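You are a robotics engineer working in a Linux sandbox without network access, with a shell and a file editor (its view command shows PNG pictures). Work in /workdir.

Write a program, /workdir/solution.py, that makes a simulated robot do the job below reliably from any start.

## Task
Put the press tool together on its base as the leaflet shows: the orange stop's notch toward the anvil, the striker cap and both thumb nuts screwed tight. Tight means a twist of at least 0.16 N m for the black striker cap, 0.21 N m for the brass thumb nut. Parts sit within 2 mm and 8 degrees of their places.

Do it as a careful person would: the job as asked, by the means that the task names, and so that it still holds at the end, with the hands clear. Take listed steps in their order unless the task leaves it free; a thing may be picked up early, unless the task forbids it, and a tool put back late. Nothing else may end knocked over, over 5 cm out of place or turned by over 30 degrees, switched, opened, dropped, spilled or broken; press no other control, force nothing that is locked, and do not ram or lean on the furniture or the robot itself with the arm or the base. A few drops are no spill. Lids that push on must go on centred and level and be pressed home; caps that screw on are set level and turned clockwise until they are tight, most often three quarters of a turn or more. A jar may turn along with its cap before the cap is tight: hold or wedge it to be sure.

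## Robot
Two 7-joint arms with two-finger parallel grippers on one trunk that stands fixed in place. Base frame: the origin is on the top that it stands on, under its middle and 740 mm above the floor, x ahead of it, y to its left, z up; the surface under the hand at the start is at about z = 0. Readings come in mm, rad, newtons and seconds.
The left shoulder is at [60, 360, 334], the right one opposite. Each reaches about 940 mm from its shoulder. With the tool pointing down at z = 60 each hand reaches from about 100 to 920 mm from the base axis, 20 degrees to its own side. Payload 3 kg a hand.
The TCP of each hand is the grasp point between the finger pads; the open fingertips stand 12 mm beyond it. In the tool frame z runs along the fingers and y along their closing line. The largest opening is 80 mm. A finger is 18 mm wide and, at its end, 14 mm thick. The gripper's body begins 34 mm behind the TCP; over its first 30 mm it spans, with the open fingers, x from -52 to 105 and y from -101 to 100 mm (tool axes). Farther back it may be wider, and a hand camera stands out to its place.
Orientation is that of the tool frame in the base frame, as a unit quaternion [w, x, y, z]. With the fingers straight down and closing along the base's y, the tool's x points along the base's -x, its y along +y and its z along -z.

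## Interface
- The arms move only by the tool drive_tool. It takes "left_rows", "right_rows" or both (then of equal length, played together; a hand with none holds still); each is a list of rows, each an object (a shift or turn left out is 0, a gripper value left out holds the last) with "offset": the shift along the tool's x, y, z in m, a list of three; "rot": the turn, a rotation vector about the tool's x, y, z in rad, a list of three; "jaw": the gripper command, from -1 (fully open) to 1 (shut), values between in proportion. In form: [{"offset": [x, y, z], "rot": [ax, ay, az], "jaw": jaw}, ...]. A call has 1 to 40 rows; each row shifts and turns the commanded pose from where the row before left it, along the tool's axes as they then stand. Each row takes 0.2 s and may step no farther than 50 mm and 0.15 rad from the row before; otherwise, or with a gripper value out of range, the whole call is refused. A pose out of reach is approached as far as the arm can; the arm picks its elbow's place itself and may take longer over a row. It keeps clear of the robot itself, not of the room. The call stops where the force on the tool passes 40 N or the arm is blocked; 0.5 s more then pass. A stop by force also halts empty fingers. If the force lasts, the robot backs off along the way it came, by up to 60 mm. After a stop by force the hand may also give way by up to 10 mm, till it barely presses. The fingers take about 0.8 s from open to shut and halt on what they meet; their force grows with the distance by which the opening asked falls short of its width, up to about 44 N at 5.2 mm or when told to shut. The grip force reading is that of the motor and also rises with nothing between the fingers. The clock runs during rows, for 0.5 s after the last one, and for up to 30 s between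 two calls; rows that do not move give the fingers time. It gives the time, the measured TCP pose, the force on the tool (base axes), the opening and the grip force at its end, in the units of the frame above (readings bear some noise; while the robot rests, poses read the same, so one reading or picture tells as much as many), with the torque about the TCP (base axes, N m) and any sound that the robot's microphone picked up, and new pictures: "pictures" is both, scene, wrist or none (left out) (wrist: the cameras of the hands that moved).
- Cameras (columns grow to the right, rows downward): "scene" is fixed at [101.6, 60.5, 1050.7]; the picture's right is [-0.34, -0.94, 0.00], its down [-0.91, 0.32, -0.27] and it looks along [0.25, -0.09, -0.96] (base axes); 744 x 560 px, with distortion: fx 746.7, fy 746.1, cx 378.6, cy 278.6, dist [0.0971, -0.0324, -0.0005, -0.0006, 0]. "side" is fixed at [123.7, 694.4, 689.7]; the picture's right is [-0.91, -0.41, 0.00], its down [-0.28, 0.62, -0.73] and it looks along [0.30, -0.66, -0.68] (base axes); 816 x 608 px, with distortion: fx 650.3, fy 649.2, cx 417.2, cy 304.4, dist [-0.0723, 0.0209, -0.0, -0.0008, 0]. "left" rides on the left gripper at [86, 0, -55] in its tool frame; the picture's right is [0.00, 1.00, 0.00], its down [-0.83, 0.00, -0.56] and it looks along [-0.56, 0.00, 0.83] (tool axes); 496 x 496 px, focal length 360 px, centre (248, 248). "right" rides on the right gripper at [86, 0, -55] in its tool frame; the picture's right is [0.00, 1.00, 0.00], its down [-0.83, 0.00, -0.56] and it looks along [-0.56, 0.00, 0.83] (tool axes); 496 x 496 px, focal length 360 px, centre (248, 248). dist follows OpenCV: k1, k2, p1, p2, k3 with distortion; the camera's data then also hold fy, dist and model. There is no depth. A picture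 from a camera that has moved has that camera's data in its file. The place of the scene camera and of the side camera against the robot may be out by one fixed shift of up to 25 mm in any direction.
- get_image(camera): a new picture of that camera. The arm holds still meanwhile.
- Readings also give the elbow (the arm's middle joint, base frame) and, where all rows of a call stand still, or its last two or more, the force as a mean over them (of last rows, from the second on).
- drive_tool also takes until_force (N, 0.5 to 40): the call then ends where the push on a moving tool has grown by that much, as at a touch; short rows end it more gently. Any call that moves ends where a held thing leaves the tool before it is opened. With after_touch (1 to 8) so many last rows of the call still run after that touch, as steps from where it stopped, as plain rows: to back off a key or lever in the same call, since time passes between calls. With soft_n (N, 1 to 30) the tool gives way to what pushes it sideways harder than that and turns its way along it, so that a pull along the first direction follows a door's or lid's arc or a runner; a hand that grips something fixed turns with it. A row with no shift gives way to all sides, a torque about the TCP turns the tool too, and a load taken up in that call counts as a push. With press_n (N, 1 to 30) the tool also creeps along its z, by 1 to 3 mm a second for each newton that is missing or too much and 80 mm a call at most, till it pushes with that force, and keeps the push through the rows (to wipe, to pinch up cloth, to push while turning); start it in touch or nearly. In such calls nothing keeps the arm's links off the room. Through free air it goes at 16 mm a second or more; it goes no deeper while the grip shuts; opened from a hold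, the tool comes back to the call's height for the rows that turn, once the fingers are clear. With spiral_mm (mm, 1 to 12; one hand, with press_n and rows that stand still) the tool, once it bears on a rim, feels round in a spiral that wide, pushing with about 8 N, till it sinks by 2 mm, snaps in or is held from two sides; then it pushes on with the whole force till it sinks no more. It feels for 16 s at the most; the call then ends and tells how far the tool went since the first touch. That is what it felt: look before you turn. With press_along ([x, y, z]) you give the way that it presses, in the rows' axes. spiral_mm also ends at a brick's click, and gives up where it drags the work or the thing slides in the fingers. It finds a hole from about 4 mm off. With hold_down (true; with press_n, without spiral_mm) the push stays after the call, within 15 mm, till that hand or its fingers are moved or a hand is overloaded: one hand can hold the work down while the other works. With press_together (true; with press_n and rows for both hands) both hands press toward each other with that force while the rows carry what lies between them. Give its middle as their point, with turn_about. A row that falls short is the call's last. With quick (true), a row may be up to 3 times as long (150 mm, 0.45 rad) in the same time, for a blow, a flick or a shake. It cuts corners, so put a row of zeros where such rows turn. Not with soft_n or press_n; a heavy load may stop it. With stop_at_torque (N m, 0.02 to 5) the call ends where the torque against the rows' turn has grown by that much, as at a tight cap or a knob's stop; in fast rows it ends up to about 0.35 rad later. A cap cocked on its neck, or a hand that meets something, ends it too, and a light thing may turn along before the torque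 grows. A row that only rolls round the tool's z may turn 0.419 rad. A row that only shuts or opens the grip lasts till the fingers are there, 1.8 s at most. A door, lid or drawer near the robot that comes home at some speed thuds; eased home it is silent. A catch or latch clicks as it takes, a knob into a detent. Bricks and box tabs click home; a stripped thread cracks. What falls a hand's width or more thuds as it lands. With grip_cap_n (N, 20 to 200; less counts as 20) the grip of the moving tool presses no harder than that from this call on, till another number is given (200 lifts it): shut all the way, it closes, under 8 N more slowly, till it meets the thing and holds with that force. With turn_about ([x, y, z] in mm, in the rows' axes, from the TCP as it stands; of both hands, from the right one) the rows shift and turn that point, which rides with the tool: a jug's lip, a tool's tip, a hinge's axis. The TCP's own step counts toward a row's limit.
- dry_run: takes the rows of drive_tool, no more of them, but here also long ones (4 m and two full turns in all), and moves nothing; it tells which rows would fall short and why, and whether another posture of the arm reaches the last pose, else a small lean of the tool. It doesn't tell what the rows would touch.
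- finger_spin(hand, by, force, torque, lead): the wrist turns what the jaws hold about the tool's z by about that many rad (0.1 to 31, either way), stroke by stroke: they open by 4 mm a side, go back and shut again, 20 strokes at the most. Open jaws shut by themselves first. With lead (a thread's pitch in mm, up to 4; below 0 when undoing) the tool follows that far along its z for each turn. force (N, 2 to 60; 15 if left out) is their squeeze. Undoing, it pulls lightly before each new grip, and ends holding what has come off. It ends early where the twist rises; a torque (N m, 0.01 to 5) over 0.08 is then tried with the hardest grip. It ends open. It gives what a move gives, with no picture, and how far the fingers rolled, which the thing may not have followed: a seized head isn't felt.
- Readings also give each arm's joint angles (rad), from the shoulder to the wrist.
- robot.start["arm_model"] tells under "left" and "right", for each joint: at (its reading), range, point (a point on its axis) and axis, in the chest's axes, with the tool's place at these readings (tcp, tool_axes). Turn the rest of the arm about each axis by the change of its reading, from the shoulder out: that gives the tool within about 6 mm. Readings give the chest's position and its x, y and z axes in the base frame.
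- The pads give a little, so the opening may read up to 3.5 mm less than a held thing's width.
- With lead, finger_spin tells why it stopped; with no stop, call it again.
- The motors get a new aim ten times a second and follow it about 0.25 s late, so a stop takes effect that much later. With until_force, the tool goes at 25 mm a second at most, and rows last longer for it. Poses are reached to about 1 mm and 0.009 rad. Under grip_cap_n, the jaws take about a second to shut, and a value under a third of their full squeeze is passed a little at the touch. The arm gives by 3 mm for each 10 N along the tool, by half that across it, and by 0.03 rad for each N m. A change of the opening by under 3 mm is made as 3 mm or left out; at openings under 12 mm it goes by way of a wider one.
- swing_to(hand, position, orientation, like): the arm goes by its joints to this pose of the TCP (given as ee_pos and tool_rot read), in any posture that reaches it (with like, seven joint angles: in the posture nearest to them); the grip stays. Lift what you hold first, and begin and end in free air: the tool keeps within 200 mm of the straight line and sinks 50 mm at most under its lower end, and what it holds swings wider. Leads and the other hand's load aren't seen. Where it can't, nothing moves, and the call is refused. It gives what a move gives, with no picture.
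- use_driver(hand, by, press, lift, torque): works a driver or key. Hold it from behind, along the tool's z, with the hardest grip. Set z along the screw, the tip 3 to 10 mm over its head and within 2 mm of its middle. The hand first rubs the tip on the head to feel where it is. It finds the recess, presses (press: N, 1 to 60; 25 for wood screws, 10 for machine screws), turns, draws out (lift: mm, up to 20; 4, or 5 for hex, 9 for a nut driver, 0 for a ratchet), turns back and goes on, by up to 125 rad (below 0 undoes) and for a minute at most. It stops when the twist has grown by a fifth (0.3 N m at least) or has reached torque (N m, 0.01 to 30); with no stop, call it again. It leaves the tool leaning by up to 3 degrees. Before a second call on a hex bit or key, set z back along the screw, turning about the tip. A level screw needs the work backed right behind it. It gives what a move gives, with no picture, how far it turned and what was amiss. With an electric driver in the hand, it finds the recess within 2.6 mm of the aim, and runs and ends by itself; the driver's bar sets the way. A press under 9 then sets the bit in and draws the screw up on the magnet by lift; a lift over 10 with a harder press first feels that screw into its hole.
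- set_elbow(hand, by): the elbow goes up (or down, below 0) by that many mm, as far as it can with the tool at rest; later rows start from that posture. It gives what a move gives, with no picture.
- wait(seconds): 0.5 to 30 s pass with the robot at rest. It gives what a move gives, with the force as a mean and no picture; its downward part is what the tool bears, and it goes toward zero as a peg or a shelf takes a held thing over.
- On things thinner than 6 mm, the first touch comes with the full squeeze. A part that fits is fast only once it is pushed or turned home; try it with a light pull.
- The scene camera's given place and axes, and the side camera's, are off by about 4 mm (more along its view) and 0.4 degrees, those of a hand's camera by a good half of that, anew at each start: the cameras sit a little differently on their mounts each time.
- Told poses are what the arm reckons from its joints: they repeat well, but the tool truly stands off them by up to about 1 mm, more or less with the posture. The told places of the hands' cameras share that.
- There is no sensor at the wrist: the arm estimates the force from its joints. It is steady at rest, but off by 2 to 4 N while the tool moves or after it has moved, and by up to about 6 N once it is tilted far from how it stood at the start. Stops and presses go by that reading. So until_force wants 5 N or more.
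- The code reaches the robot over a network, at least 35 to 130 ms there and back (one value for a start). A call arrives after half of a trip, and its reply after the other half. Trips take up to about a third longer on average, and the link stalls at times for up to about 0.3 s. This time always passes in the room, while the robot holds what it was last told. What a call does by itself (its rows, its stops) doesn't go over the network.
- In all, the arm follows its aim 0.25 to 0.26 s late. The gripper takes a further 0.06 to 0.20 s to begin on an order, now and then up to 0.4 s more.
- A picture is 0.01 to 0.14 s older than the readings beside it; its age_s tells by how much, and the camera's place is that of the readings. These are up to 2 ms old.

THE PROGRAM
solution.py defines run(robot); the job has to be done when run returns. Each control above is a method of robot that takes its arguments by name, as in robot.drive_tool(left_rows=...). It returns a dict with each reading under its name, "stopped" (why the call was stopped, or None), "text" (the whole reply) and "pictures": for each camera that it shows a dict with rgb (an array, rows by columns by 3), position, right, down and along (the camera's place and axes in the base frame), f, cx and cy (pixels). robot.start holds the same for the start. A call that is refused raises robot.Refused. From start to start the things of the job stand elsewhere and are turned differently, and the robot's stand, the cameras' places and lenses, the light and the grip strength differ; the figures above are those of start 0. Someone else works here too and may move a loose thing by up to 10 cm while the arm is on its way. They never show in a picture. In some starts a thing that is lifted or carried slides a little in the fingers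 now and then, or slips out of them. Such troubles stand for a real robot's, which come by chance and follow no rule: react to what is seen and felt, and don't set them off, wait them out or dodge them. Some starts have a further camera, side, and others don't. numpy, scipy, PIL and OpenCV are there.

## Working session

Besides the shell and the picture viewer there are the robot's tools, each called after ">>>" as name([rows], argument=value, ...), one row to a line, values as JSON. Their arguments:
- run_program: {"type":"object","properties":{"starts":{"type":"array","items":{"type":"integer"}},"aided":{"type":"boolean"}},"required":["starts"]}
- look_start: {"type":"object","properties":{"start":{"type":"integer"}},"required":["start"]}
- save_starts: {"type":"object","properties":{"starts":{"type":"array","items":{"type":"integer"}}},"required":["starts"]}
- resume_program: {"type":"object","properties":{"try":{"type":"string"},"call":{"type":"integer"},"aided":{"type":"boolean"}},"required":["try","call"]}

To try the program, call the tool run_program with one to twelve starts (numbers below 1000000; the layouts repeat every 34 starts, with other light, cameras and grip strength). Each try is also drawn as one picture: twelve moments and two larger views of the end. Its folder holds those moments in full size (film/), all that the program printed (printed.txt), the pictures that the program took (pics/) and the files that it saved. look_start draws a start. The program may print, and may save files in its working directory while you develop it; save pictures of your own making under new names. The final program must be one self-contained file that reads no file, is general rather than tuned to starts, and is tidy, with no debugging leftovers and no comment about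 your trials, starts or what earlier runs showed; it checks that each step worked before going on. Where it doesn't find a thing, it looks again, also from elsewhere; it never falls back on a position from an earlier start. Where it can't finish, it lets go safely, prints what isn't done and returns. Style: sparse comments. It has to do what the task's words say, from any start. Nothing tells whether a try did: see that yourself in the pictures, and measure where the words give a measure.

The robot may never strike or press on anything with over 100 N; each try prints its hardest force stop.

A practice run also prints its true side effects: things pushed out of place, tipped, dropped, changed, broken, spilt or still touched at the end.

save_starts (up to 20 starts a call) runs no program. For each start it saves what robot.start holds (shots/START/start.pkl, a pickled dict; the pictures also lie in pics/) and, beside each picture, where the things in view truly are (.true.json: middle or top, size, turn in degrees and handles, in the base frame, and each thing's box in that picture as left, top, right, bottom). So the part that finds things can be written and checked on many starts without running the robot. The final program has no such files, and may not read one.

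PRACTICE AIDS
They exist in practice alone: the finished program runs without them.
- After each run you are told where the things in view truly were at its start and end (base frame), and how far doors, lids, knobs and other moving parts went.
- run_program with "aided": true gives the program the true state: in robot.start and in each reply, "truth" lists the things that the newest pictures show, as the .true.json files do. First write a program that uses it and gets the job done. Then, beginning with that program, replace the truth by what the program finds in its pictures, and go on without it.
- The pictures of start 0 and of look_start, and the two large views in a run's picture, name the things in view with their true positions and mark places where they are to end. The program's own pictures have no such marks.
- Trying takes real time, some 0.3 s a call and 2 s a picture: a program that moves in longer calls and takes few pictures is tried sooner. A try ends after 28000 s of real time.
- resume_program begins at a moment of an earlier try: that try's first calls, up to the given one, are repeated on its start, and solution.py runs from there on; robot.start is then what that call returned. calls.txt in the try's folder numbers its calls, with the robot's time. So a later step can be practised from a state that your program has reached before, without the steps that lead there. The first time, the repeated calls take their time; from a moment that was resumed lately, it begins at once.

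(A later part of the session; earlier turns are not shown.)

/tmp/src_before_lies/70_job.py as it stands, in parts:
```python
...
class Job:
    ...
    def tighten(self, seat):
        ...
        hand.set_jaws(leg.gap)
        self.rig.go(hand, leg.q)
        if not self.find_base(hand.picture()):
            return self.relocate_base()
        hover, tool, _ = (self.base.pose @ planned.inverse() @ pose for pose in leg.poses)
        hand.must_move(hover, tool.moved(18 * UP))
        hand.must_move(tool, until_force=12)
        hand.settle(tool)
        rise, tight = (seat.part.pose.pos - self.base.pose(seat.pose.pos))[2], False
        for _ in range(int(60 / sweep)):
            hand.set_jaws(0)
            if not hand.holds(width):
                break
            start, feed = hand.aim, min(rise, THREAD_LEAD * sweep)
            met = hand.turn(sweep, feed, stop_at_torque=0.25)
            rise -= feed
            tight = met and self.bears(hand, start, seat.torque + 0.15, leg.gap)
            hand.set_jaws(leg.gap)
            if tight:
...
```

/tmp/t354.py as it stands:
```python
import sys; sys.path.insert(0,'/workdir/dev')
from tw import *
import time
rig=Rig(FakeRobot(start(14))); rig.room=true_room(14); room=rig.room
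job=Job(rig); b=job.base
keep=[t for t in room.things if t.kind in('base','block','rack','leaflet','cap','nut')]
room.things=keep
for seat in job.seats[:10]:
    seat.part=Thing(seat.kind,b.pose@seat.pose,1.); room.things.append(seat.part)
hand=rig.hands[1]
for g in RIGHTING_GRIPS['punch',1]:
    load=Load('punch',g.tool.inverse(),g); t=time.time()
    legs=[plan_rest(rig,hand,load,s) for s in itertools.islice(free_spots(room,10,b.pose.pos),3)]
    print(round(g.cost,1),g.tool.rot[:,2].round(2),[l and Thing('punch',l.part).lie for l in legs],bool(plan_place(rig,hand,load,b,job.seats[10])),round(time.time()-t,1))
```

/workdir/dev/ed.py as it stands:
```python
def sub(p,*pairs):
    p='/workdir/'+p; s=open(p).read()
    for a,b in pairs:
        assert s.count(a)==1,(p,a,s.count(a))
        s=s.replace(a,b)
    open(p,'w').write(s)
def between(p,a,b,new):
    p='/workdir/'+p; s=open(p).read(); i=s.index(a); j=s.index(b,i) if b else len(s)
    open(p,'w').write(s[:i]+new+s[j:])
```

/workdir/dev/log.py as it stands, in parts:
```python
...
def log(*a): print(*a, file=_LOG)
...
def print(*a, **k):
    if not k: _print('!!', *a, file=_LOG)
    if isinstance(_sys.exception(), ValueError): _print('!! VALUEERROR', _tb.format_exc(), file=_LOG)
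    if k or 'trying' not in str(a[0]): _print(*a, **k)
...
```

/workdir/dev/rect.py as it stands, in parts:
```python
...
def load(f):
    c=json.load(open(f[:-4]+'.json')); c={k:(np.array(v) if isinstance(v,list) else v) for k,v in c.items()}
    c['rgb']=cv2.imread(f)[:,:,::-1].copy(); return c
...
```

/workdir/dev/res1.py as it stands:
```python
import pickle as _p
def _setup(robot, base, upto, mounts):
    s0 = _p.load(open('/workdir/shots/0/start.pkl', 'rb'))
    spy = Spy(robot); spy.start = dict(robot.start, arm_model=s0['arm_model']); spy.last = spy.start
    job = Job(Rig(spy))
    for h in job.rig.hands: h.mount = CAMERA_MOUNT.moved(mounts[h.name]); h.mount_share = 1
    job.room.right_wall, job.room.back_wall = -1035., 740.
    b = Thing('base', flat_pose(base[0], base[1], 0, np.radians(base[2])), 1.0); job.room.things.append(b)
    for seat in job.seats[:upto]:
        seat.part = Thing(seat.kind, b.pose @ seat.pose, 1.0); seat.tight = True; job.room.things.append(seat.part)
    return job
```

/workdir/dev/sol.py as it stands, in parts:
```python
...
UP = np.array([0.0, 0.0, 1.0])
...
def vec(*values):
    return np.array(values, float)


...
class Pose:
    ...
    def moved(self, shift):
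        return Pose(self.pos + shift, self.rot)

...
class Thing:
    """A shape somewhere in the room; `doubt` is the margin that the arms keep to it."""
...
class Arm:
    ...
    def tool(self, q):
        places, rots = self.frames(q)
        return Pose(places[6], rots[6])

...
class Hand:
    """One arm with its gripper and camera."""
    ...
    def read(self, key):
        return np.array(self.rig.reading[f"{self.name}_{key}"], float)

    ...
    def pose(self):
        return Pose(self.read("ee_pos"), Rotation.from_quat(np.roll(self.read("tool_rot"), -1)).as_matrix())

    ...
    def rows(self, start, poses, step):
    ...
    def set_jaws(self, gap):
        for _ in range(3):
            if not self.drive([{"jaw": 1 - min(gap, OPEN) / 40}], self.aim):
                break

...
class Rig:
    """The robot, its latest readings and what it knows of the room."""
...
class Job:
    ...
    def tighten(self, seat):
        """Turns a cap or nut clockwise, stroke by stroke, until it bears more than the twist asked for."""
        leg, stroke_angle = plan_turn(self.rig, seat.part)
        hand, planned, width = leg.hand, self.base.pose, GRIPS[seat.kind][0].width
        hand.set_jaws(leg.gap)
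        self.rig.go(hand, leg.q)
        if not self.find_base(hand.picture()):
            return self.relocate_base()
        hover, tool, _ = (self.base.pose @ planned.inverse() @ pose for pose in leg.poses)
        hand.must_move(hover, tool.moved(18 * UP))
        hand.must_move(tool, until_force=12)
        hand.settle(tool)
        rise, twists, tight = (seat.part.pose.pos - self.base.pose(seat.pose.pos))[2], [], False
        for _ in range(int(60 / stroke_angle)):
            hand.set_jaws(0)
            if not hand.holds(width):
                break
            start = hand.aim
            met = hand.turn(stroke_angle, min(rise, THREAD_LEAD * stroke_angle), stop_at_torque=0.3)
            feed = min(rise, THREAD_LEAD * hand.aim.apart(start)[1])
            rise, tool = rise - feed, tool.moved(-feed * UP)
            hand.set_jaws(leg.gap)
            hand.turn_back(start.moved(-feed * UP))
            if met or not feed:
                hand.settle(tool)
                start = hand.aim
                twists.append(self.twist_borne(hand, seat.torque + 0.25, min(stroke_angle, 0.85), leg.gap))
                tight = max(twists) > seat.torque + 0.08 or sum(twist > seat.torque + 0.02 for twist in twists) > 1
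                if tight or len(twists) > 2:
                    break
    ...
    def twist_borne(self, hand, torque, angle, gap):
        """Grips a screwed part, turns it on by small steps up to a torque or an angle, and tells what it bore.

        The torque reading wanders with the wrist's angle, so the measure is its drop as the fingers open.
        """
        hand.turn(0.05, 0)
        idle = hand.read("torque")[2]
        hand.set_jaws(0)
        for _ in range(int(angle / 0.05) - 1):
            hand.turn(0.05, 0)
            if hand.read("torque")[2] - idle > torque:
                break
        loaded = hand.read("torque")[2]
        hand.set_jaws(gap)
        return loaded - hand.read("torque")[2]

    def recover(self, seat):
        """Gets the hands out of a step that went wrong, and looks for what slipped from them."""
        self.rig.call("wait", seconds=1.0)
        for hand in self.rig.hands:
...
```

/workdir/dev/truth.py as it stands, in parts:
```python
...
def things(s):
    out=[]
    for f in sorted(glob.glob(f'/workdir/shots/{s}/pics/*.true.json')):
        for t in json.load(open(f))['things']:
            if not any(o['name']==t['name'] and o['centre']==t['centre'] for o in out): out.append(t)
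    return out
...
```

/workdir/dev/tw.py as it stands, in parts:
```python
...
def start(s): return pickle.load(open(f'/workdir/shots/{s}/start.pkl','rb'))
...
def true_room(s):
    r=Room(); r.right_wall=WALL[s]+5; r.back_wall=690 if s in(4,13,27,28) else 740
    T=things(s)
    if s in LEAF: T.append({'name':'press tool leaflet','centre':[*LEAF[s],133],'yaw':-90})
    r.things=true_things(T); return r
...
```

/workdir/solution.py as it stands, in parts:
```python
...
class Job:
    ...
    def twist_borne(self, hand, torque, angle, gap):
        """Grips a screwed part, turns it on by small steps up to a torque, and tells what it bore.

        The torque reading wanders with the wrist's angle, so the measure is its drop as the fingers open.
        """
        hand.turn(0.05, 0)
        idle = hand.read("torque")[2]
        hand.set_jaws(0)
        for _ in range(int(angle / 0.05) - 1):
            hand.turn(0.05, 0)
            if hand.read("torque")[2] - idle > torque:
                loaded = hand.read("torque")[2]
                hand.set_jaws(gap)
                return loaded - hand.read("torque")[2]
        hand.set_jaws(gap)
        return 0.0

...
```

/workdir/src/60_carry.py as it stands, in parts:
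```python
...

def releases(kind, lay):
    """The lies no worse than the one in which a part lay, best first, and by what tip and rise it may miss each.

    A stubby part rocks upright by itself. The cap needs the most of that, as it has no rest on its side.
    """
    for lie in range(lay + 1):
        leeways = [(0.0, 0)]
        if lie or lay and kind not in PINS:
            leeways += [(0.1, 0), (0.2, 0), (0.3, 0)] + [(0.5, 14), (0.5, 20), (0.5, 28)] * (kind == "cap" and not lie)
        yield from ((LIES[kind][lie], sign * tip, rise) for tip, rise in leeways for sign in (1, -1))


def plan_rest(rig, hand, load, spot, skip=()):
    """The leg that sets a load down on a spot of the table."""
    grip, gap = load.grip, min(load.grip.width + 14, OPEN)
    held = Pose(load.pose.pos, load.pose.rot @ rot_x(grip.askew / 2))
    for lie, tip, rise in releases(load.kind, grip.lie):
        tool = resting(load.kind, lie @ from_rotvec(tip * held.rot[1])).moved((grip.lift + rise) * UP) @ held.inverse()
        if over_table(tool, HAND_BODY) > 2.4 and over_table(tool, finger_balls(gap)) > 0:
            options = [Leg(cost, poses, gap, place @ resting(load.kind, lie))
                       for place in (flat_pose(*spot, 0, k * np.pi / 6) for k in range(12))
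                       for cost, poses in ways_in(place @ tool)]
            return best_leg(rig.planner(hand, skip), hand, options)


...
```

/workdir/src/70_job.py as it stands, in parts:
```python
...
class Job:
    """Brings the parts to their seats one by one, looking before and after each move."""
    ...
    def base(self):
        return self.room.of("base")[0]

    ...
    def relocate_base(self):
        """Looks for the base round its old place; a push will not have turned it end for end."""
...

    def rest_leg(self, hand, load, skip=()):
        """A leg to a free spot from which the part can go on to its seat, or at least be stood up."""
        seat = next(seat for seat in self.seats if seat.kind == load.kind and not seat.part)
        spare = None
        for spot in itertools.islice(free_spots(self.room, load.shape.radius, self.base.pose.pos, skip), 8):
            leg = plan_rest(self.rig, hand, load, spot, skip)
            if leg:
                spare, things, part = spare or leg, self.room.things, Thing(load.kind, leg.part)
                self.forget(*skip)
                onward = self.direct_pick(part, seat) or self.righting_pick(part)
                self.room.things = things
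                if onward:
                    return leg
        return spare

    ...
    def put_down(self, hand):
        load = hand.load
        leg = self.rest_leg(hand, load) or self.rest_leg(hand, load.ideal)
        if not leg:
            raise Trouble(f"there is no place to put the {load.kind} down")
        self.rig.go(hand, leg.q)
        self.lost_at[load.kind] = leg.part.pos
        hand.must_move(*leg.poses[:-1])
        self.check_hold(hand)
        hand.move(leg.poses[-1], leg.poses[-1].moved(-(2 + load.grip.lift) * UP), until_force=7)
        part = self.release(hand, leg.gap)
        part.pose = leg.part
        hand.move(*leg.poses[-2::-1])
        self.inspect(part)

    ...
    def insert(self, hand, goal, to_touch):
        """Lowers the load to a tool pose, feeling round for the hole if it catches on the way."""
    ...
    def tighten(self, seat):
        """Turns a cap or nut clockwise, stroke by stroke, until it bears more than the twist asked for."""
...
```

```bash
cd /workdir && python3 - <<'E'
import sys; sys.path.insert(0,'dev')
from ed import sub
sub('src/60_carry.py',
('''def releases(kind, lay):
    """The lies no worse than the one in which a part lay, best first, and by what tip and rise it may miss each.
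''','''def releases(kind, best, lay):
    """The lies from the best one to that in which a part lay, and by what tip and rise it may miss each.
'''),
('for lie in range(lay + 1):','for lie in range(best, lay + 1):'),
('def plan_rest(rig, hand, load, spot, skip=()):','def plan_rest(rig, hand, load, spot, skip=(), best_lie=0):'),
('releases(load.kind, grip.lie)','releases(load.kind, best_lie, grip.lie)'))
sub('src/70_job.py',
('def rest_leg(self, hand, load, skip=()):','def rest_leg(self, hand, load, skip=(), best_lie=0):'),
('leg = plan_rest(self.rig, hand, load, spot, skip)','leg = plan_rest(self.rig, hand, load, spot, skip, best_lie)'),
('''        leg = self.rest_leg(hand, load) or self.rest_leg(hand, load.ideal)
        if not leg:
''','''        leg = self.rest_leg(hand, load) or self.rest_leg(hand, load.ideal)
        leg = leg or self.rest_leg(hand, load.ideal, best_lie=load.grip.lie)
        if not leg:
            self.setbacks[load] = 0
'''))
E
cat > dev/res2.py <<'E'
def run(robot):
    job = _setup(robot, (315, -438, -90), 13, {'left': [0.05, 2.0, 2.15], 'right': [-1.66, 1.56, 1.03]})
    seat = job.seats[12]; seat.tight = False; seat.part.pose = seat.part.pose.moved(8.8 * UP)
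    tb = Job.twist_borne; n = [0]
    def tb2(self, hand, torque, *a):
        n[0] += 1
        r = tb(self, hand, 3.0, *a)
        return 0.1 if n[0] < 3 else r
    Job.twist_borne = tb2
    for _ in range(2):
        try: job.tighten(seat)
        except Trouble as e: print(e)
        print(seat.tight)
        if seat.tight: break
    job.relocate_base(); print(job.base.pose.pos, np.degrees(job.base.pose.yaw))
E
python3 dev/build.py dev/log.py dev/res1.py dev/res2.py; sed -i 's/plan_rest(rig,hand,load,s)/plan_rest(rig,hand,load,s,(),1)/' /tmp/t354.py; timeout 100 python3 /tmp/t354.py | head -8
```

```text
6.0 [ 1.    0.   -0.08] [1, 1, 1] True 0.5
6.0 [ 1.    0.   -0.08] [1, 1, 1] True 0.6
7.5 [ 0.91  0.   -0.41] [1, 1, 1] True 0.4
7.5 [ 0.96 -0.    0.27] [1, 1, 1] False 0.4
7.5 [0.98 0.   0.22] [1, 1, 1] False 0.4
7.5 [ 0.93  0.   -0.37] [1, 1, 1] True 0.4
1.7 [ 0.86  0.   -0.5 ] [1, 1, 1] True 0.3
2.3 [ 0.6  0.  -0.8] [1, 1, 1] True 0.4
```

>>> resume_program(try="039_start355", call=455, aided=true)

```text
start 355: the program ran to its end; ended at 1015 s after 252 calls; force stops 0; side effects: none; picture: runs/041_start355/film.png
truly, at the start (base frame, mm): press tool base middle [315.0, -438.0, 61.0], turned -90.0 degrees; brass anvil middle [73.0, -603.0, 11.0], turned -151.0 degrees; steel dowel middle [272.0, -650.0, 23.0], turned -80.0 degrees; steel dowel middle [278.0, -690.0, 23.0], turned -80.0 degrees; orange back stop middle [481.0, -378.0, 6.0], turned -123.0 degrees; black stop collar middle [341.0, -806.0, 13.0], turned -143.0 degrees; blue die spring middle [145.0, -720.0, 16.0], turned -147.0 degrees; black stop collar middle [183.0, -460.0, 13.0], turned 93.0 degrees; blue die spring middle [416.0, -718.0, 16.0], turned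 -162.0 degrees; silver stripper plate middle [190.0, -212.0, 18.0], turned -62.0 degrees; red top plate middle [283.0, -123.0, 23.0], turned -56.0 degrees; steel punch middle [128.0, -778.0, 34.0], turned 3.0 degrees; black striker cap middle [362.0, -706.0, 16.0], turned 12.0 degrees; brass thumb nut middle [194.0, -543.0, 8.0], turned 133.0 degrees; brass thumb nut middle [427.0, -557.0, 8.0], turned 49.0 degrees; yellow flat plunger middle [368.0, 37.0, 21.0], turned -90.0 degrees
truly, at the end (base frame, mm): press tool base middle [315.0, -437.0, 61.0], turned -90.0 degrees; brass anvil middle [315.0, -437.0, 25.0], turned -61.0 degrees; steel dowel middle [351.0, -413.0, 31.0], turned -30.0 degrees; steel dowel middle [351.0, -461.0, 31.0], turned -45.0 degrees; orange back stop middle [349.0, -437.0, 30.0], turned -91.0 degrees; black stop collar middle [315.0, -377.0, 37.0], turned 167.0 degrees; blue die spring middle [315.0, -376.0, 74.0], turned -112.0 degrees; silver stripper plate middle [316.0, -437.0, 54.0], turned -90.0 degrees; red top plate middle [315.0, -437.0, 100.0], turned 89.0 degrees; black striker cap middle [315.0, -437.0, 120.0], turned 43.0 degrees; brass thumb nut middle [153.0, -627.0, 8.0], turned 126.0 degrees; brass thumb nut middle [316.0, -377.0, 112.0], turned 44.0 degrees; wooden plate rest middle [240.0, -189.0, 7.0], turned -65.0 degrees; press tool leaflet middle [629.0, -453.0, 133.0], turned -90.0 degrees; yellow flat plunger middle [368.0, 37.0, 21.0], turned -90.0 degrees; blue flat plunger middle [322.0, 37.0, 21.0], turned -90.0 degrees
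the nut did not come tight
False
the nut did not come tight
False
[ 314.2 -438.4    0. ] -90.21588603584448
```

```bash
cd /workdir; grep -n "twist_borne\|tighten" runs/041_start355/log.txt; python3 - <<'E'
import re
out=[]
for l in open('/workdir/runs/041_start355/log.txt'):
    m=re.match(r'  #(\d+) t\S+ drive \w \[(.*?)\] F \[(.*?)\] Tz (\S+) gap (\S+) (\S+)(.*)',l)
    if m and int(m[1])>66: out.append(f"{m[4]}/{m[5]}"+('*' if 'stop_at' in m[7] else '')+('!' if 'grew' in m[7] else ''))
    elif 'twist_borne' in l or 'tighten' in l: out.append('\n'+l.strip()+'\n')
print(' '.join(out))
E
```

```text
1:> tighten seat:nut
97:< twist_borne -> 0.29 0.1s
124:< twist_borne -> 0.21 0.1s
150:< twist_borne -> 0.26 0.1s
159:> tighten seat:nut
189:< twist_borne -> 0.06 0.1s
215:< twist_borne -> 0.08 0.1s
242:< twist_borne -> 0.11 0.1s

> tighten seat:nut
 0.07/29.2* 0.01/40.4 0.09/40.4 0.03/29.7 0.05/29.4*! 0.03/40.4 0.04/40.4 -0.01/40.4 -0.01/40.4 0.06/40.4 -0.03/31.2 0.26/31.5 0.18/31.5 0.32/31.6 0.17/31.5 0.18/31.3 0.09/31.2 0.11/31.0 0.04/30.6 0.03/30.1 -0.15/29.5 0.38/29.2 0.34/29.7 0.36/30.1 0.55/30.6 0.38/30.9 0.3/31.3 0.01/40.2 
< twist_borne -> 0.29 0.1s
 0.05/40.2 0.06/30.8 0.01/31.3*! -0.05/40.4 0.08/40.4 0.08/40.4 0.17/40.4 -0.01/40.4 0.09/31.0 0.41/31.3 0.34/31.5 0.2/31.6 0.25/31.6 0.15/31.5 0.12/31.3 0.12/31.0 0.02/30.8 -0.06/30.3 -0.08/29.8 0.09/29.2 0.6/29.5 0.33/30.0 0.38/30.4 0.3/30.9 0.3/31.0 0.09/40.0 
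< twist_borne -> 0.21 0.1s
 0.06/40.0 0.09/30.8 0.14/29.8*! 0.0/39.9 0.01/39.9 -0.01/39.9 0.07/39.9 0.02/31.0 0.17/31.3 0.25/31.5 0.33/31.6 0.18/31.6 0.1/31.5 0.09/31.3 0.14/31.0 0.08/30.8 0.06/30.3 -0.01/29.8 -0.02/29.2 0.43/29.4 0.49/30.0 0.3/30.4 0.3/30.8 0.38/31.0 0.12/40.0 
< twist_borne -> 0.26 0.1s
 0.12/40.0 0.04/40.0 
> tighten seat:nut
 0.01/40.0 0.08/40.0 0.07/40.0 0.06/31.5 -0.08/31.0*! 0.05/39.9 -0.07/39.9 -0.02/39.9 0.03/31.5 0.01/31.3 0.11/31.0 0.07/30.8 0.03/30.4 -0.05/29.8 -0.1/29.4 0.41/29.4 0.45/29.8 0.38/30.4 0.36/30.8 0.31/31.0 0.21/31.3 0.37/31.5 0.26/31.6 0.06/31.6 0.07/31.5 0.01/40.5 
< twist_borne -> 0.06 0.1s
 -0.05/40.5 -0.07/31.6 0.06/31.6* 0.08/39.4 0.12/39.4 0.07/39.4 0.05/39.4 -0.06/31.5 0.1/31.3 0.09/31.2 0.0/30.9 0.09/30.4 -0.02/30.1 -0.2/29.5 0.31/29.2 0.39/29.7 0.41/30.1 0.37/30.6 0.32/31.0 0.15/31.3 0.21/31.5 0.26/31.6 0.17/31.6 0.18/31.5 0.1/40.5 
< twist_borne -> 0.08 0.1s
 0.04/40.5 -0.05/31.6 0.04/30.8*! 0.0/39.8 -0.06/39.8 0.07/39.8 -0.01/39.8 -0.05/39.8 -0.11/31.5 0.1/31.3 0.14/31.3 0.02/31.0 -0.13/30.6 0.01/30.1 0.1/29.7 0.35/29.2 0.5/29.5 0.49/30.1 0.43/30.4 0.34/30.9 0.24/31.2 0.23/31.3 0.31/31.5 0.17/31.6 0.12/31.5 0.01/39.4 
< twist_borne -> 0.11 0.1s
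 0.01/39.4 0.01/39.4
```

```bash
cd /workdir && python3 - <<'E'
import sys; sys.path.insert(0,'dev')
from ed import sub
sub('src/70_job.py',
('''        rise, twists, tight = (seat.part.pose.pos - self.base.pose(seat.pose.pos))[2], [], False
''','''        rise, tight = (seat.part.pose.pos - self.base.pose(seat.pose.pos))[2], False
        margins = [0.25, 0.18, 0.13, 0.13]
'''),
('''                start = hand.aim
                twists.append(self.twist_borne(hand, seat.torque + 0.25, min(stroke_angle, 0.85), leg.gap))
                tight = max(twists) > seat.torque + 0.08 or sum(twist > seat.torque + 0.02 for twist in twists) > 1
                if tight or len(twists) > 2:
''','''                start, torque = hand.aim, seat.torque + margins.pop(0)
                tight = self.twist_borne(hand, torque, min(stroke_angle, 0.85), leg.gap) > seat.torque + 0.08
                if tight or not margins:
'''),
('''        """Turns a cap or nut clockwise, stroke by stroke, until it bears more than the twist asked for."""
''','''        """Turns a cap or nut clockwise, stroke by stroke, until it bears more than the twist asked for.

        Each further check aims less far over that twist, since a weak grip slides on the knurl.
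        """
'''),
('up to a torque or an angle, and','up to a torque, and'),
('''            if hand.read("torque")[2] - idle > torque:
                break
        loaded = hand.read("torque")[2]
        hand.set_jaws(gap)
        return loaded - hand.read("torque")[2]
''','''            loaded = hand.read("torque")[2]
            if loaded - idle > torque:
                hand.set_jaws(gap)
                return loaded - hand.read("torque")[2]
        hand.set_jaws(gap)
        return 0.0
'''))
E
python3 dev/build.py final && diff dev/final_v2.py solution.py; awk 'length>124' solution.py | wc -l
cat > /tmp/tt.py <<'E'
import sys; sys.path.insert(0,'/workdir/dev')
from tw import *
import sol
class R(FakeRobot):
    pass
rig=Rig(R(start(15))); rig.room=true_room(15); room=rig.room; job=Job(rig); b=job.base
room.things=[b]
for seat in job.seats[:13]:
    seat.part=Thing(seat.kind,b.pose@seat.pose,1.); room.things.append(seat.part)
seat=job.seats[12]; seat.part.pose=seat.part.pose.moved(8.8*UP)
S={'jaw':80,'tz':0,'n':0}
def drive(self,rows,goal=None,**o):
    S['n']+=1
    if 'jaw' in rows[0]: S['jaw']=(1-rows[0]['jaw'])*40
    self.aim=goal
Hand.drive=drive; Hand.pose=property(lambda s:s.aim); Hand.holds=lambda s,w:True; Hand.picture=lambda s:None
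Hand.read=lambda s,k,_r=Hand.read: vec(0,0,0.37*(S['jaw']<1)) if k=='torque' else _r(s,k)
Rig.go=lambda s,h,q:setattr(h,'aim',h.arm.tool(q)); Job.find_base=lambda s,p:True; Job.measure=lambda *a:0.1
tb=Job.twist_borne
def tb2(*a):
    r=tb(*a); print('trial',a[2],r,a[1].aim.pos); return r
Job.twist_borne=tb2
job.tighten(seat); print(seat.tight,S['n'])
E
timeout 100 python3 /tmp/tt.py; cp solution.py dev/final_v3.py; md5sum solution.py
```

```text
1726,1727c1726,1727
< def releases(kind, lay):
<     """The lies no worse than the one in which a part lay, best first, and by what tip and rise it may miss each.
---
> def releases(kind, best, lay):
>     """The lies from the best one to that in which a part lay, and by what tip and rise it may miss each.
1731c1731
<     for lie in range(lay + 1):
---
>     for lie in range(best, lay + 1):
1738c1738
< def plan_rest(rig, hand, load, spot, skip=()):
---
> def plan_rest(rig, hand, load, spot, skip=(), best_lie=0):
1742c1742
<     for lie, tip, rise in releases(load.kind, grip.lie):
---
>     for lie, tip, rise in releases(load.kind, best_lie, grip.lie):
1923a1924
>         """Looks for the base round its old place; a push will not have turned it end for end."""
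1930,1932c1931,1933
<                 for pose in (guess, guess @ flat_pose(0, 0, 0, np.pi)):
<                     stack = [Thing(seat.kind, pose @ seat.pose) for seat in self.seats if seat.part]
<                     tries += [Sighting("base", pose, [p.without(*stack)], 12.0) for p in pictures]
---
>                 pose = min(guess, guess @ flat_pose(0, 0, 0, np.pi), key=lambda way: way.apart(self.base.pose)[1])
>                 stack = [Thing(seat.kind, pose @ seat.pose) for seat in self.seats if seat.part]
>                 tries += [Sighting("base", pose, [p.without(*stack)], 12.0) for p in pictures]
2025c2026
<     def rest_leg(self, hand, load, skip=()):
---
>     def rest_leg(self, hand, load, skip=(), best_lie=0):
2030c2031
<             leg = plan_rest(self.rig, hand, load, spot, skip)
---
>             leg = plan_rest(self.rig, hand, load, spot, skip, best_lie)
2093a2095
>         leg = leg or self.rest_leg(hand, load.ideal, best_lie=load.grip.lie)
2094a2097
>             self.setbacks[load] = 0
2170c2173,2175
<         if not self.find_base(picture.without(Thing(load.kind, picture.tool @ load.pose))):
---
>         in_view = self.find_base(picture.without(Thing(load.kind, picture.tool @ load.pose)))
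>         if not in_view and not self.setbacks[load, "base sought"]:
>             self.setbacks[load, "base sought"] += 1
2234c2239,2242
<         """Turns a cap or nut clockwise, stroke by stroke, until it bears more than the twist asked for."""
---
>         """Turns a cap or nut clockwise, stroke by stroke, until it bears more than the twist asked for.
> 
>         Each further check aims less far over that twist, since a weak grip slides on the knurl.
>         """
2245a2254
>         margins = [0.25, 0.18, 0.13, 0.13]
2253c2262
<             rise -= feed
---
>             rise, tool = rise - feed, tool.moved(-feed * UP)
2257,2258c2266,2269
<                 tight = self.twist_borne(hand, seat.torque + 0.25, min(stroke_angle, 0.85), leg.gap) > seat.torque + 0.08
<                 if tight:
---
>                 hand.settle(tool)
>                 start, torque = hand.aim, seat.torque + margins.pop(0)
>                 tight = self.twist_borne(hand, torque, min(stroke_angle, 0.85), leg.gap) > seat.torque + 0.08
>                 if tight or not margins:
2260c2271
<                 hand.turn_back(start.moved(-feed * UP))
---
>                 hand.turn_back(start)
2281,2282c2292,2293
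<             if hand.read("torque")[2] - idle > torque:
<                 loaded = hand.read("torque")[2]
---
>             loaded = hand.read("torque")[2]
>             if loaded - idle > torque:
0
trial 0.45999999999999996 0.0 [ 315. -378.  122.]
trial 0.39 0.0 [ 315. -378.  122.]
trial 0.33999999999999997 0.37 [ 315. -378.  122.]
True 125
014bde31d7f0e09db1c297070622d84d  solution.py
```

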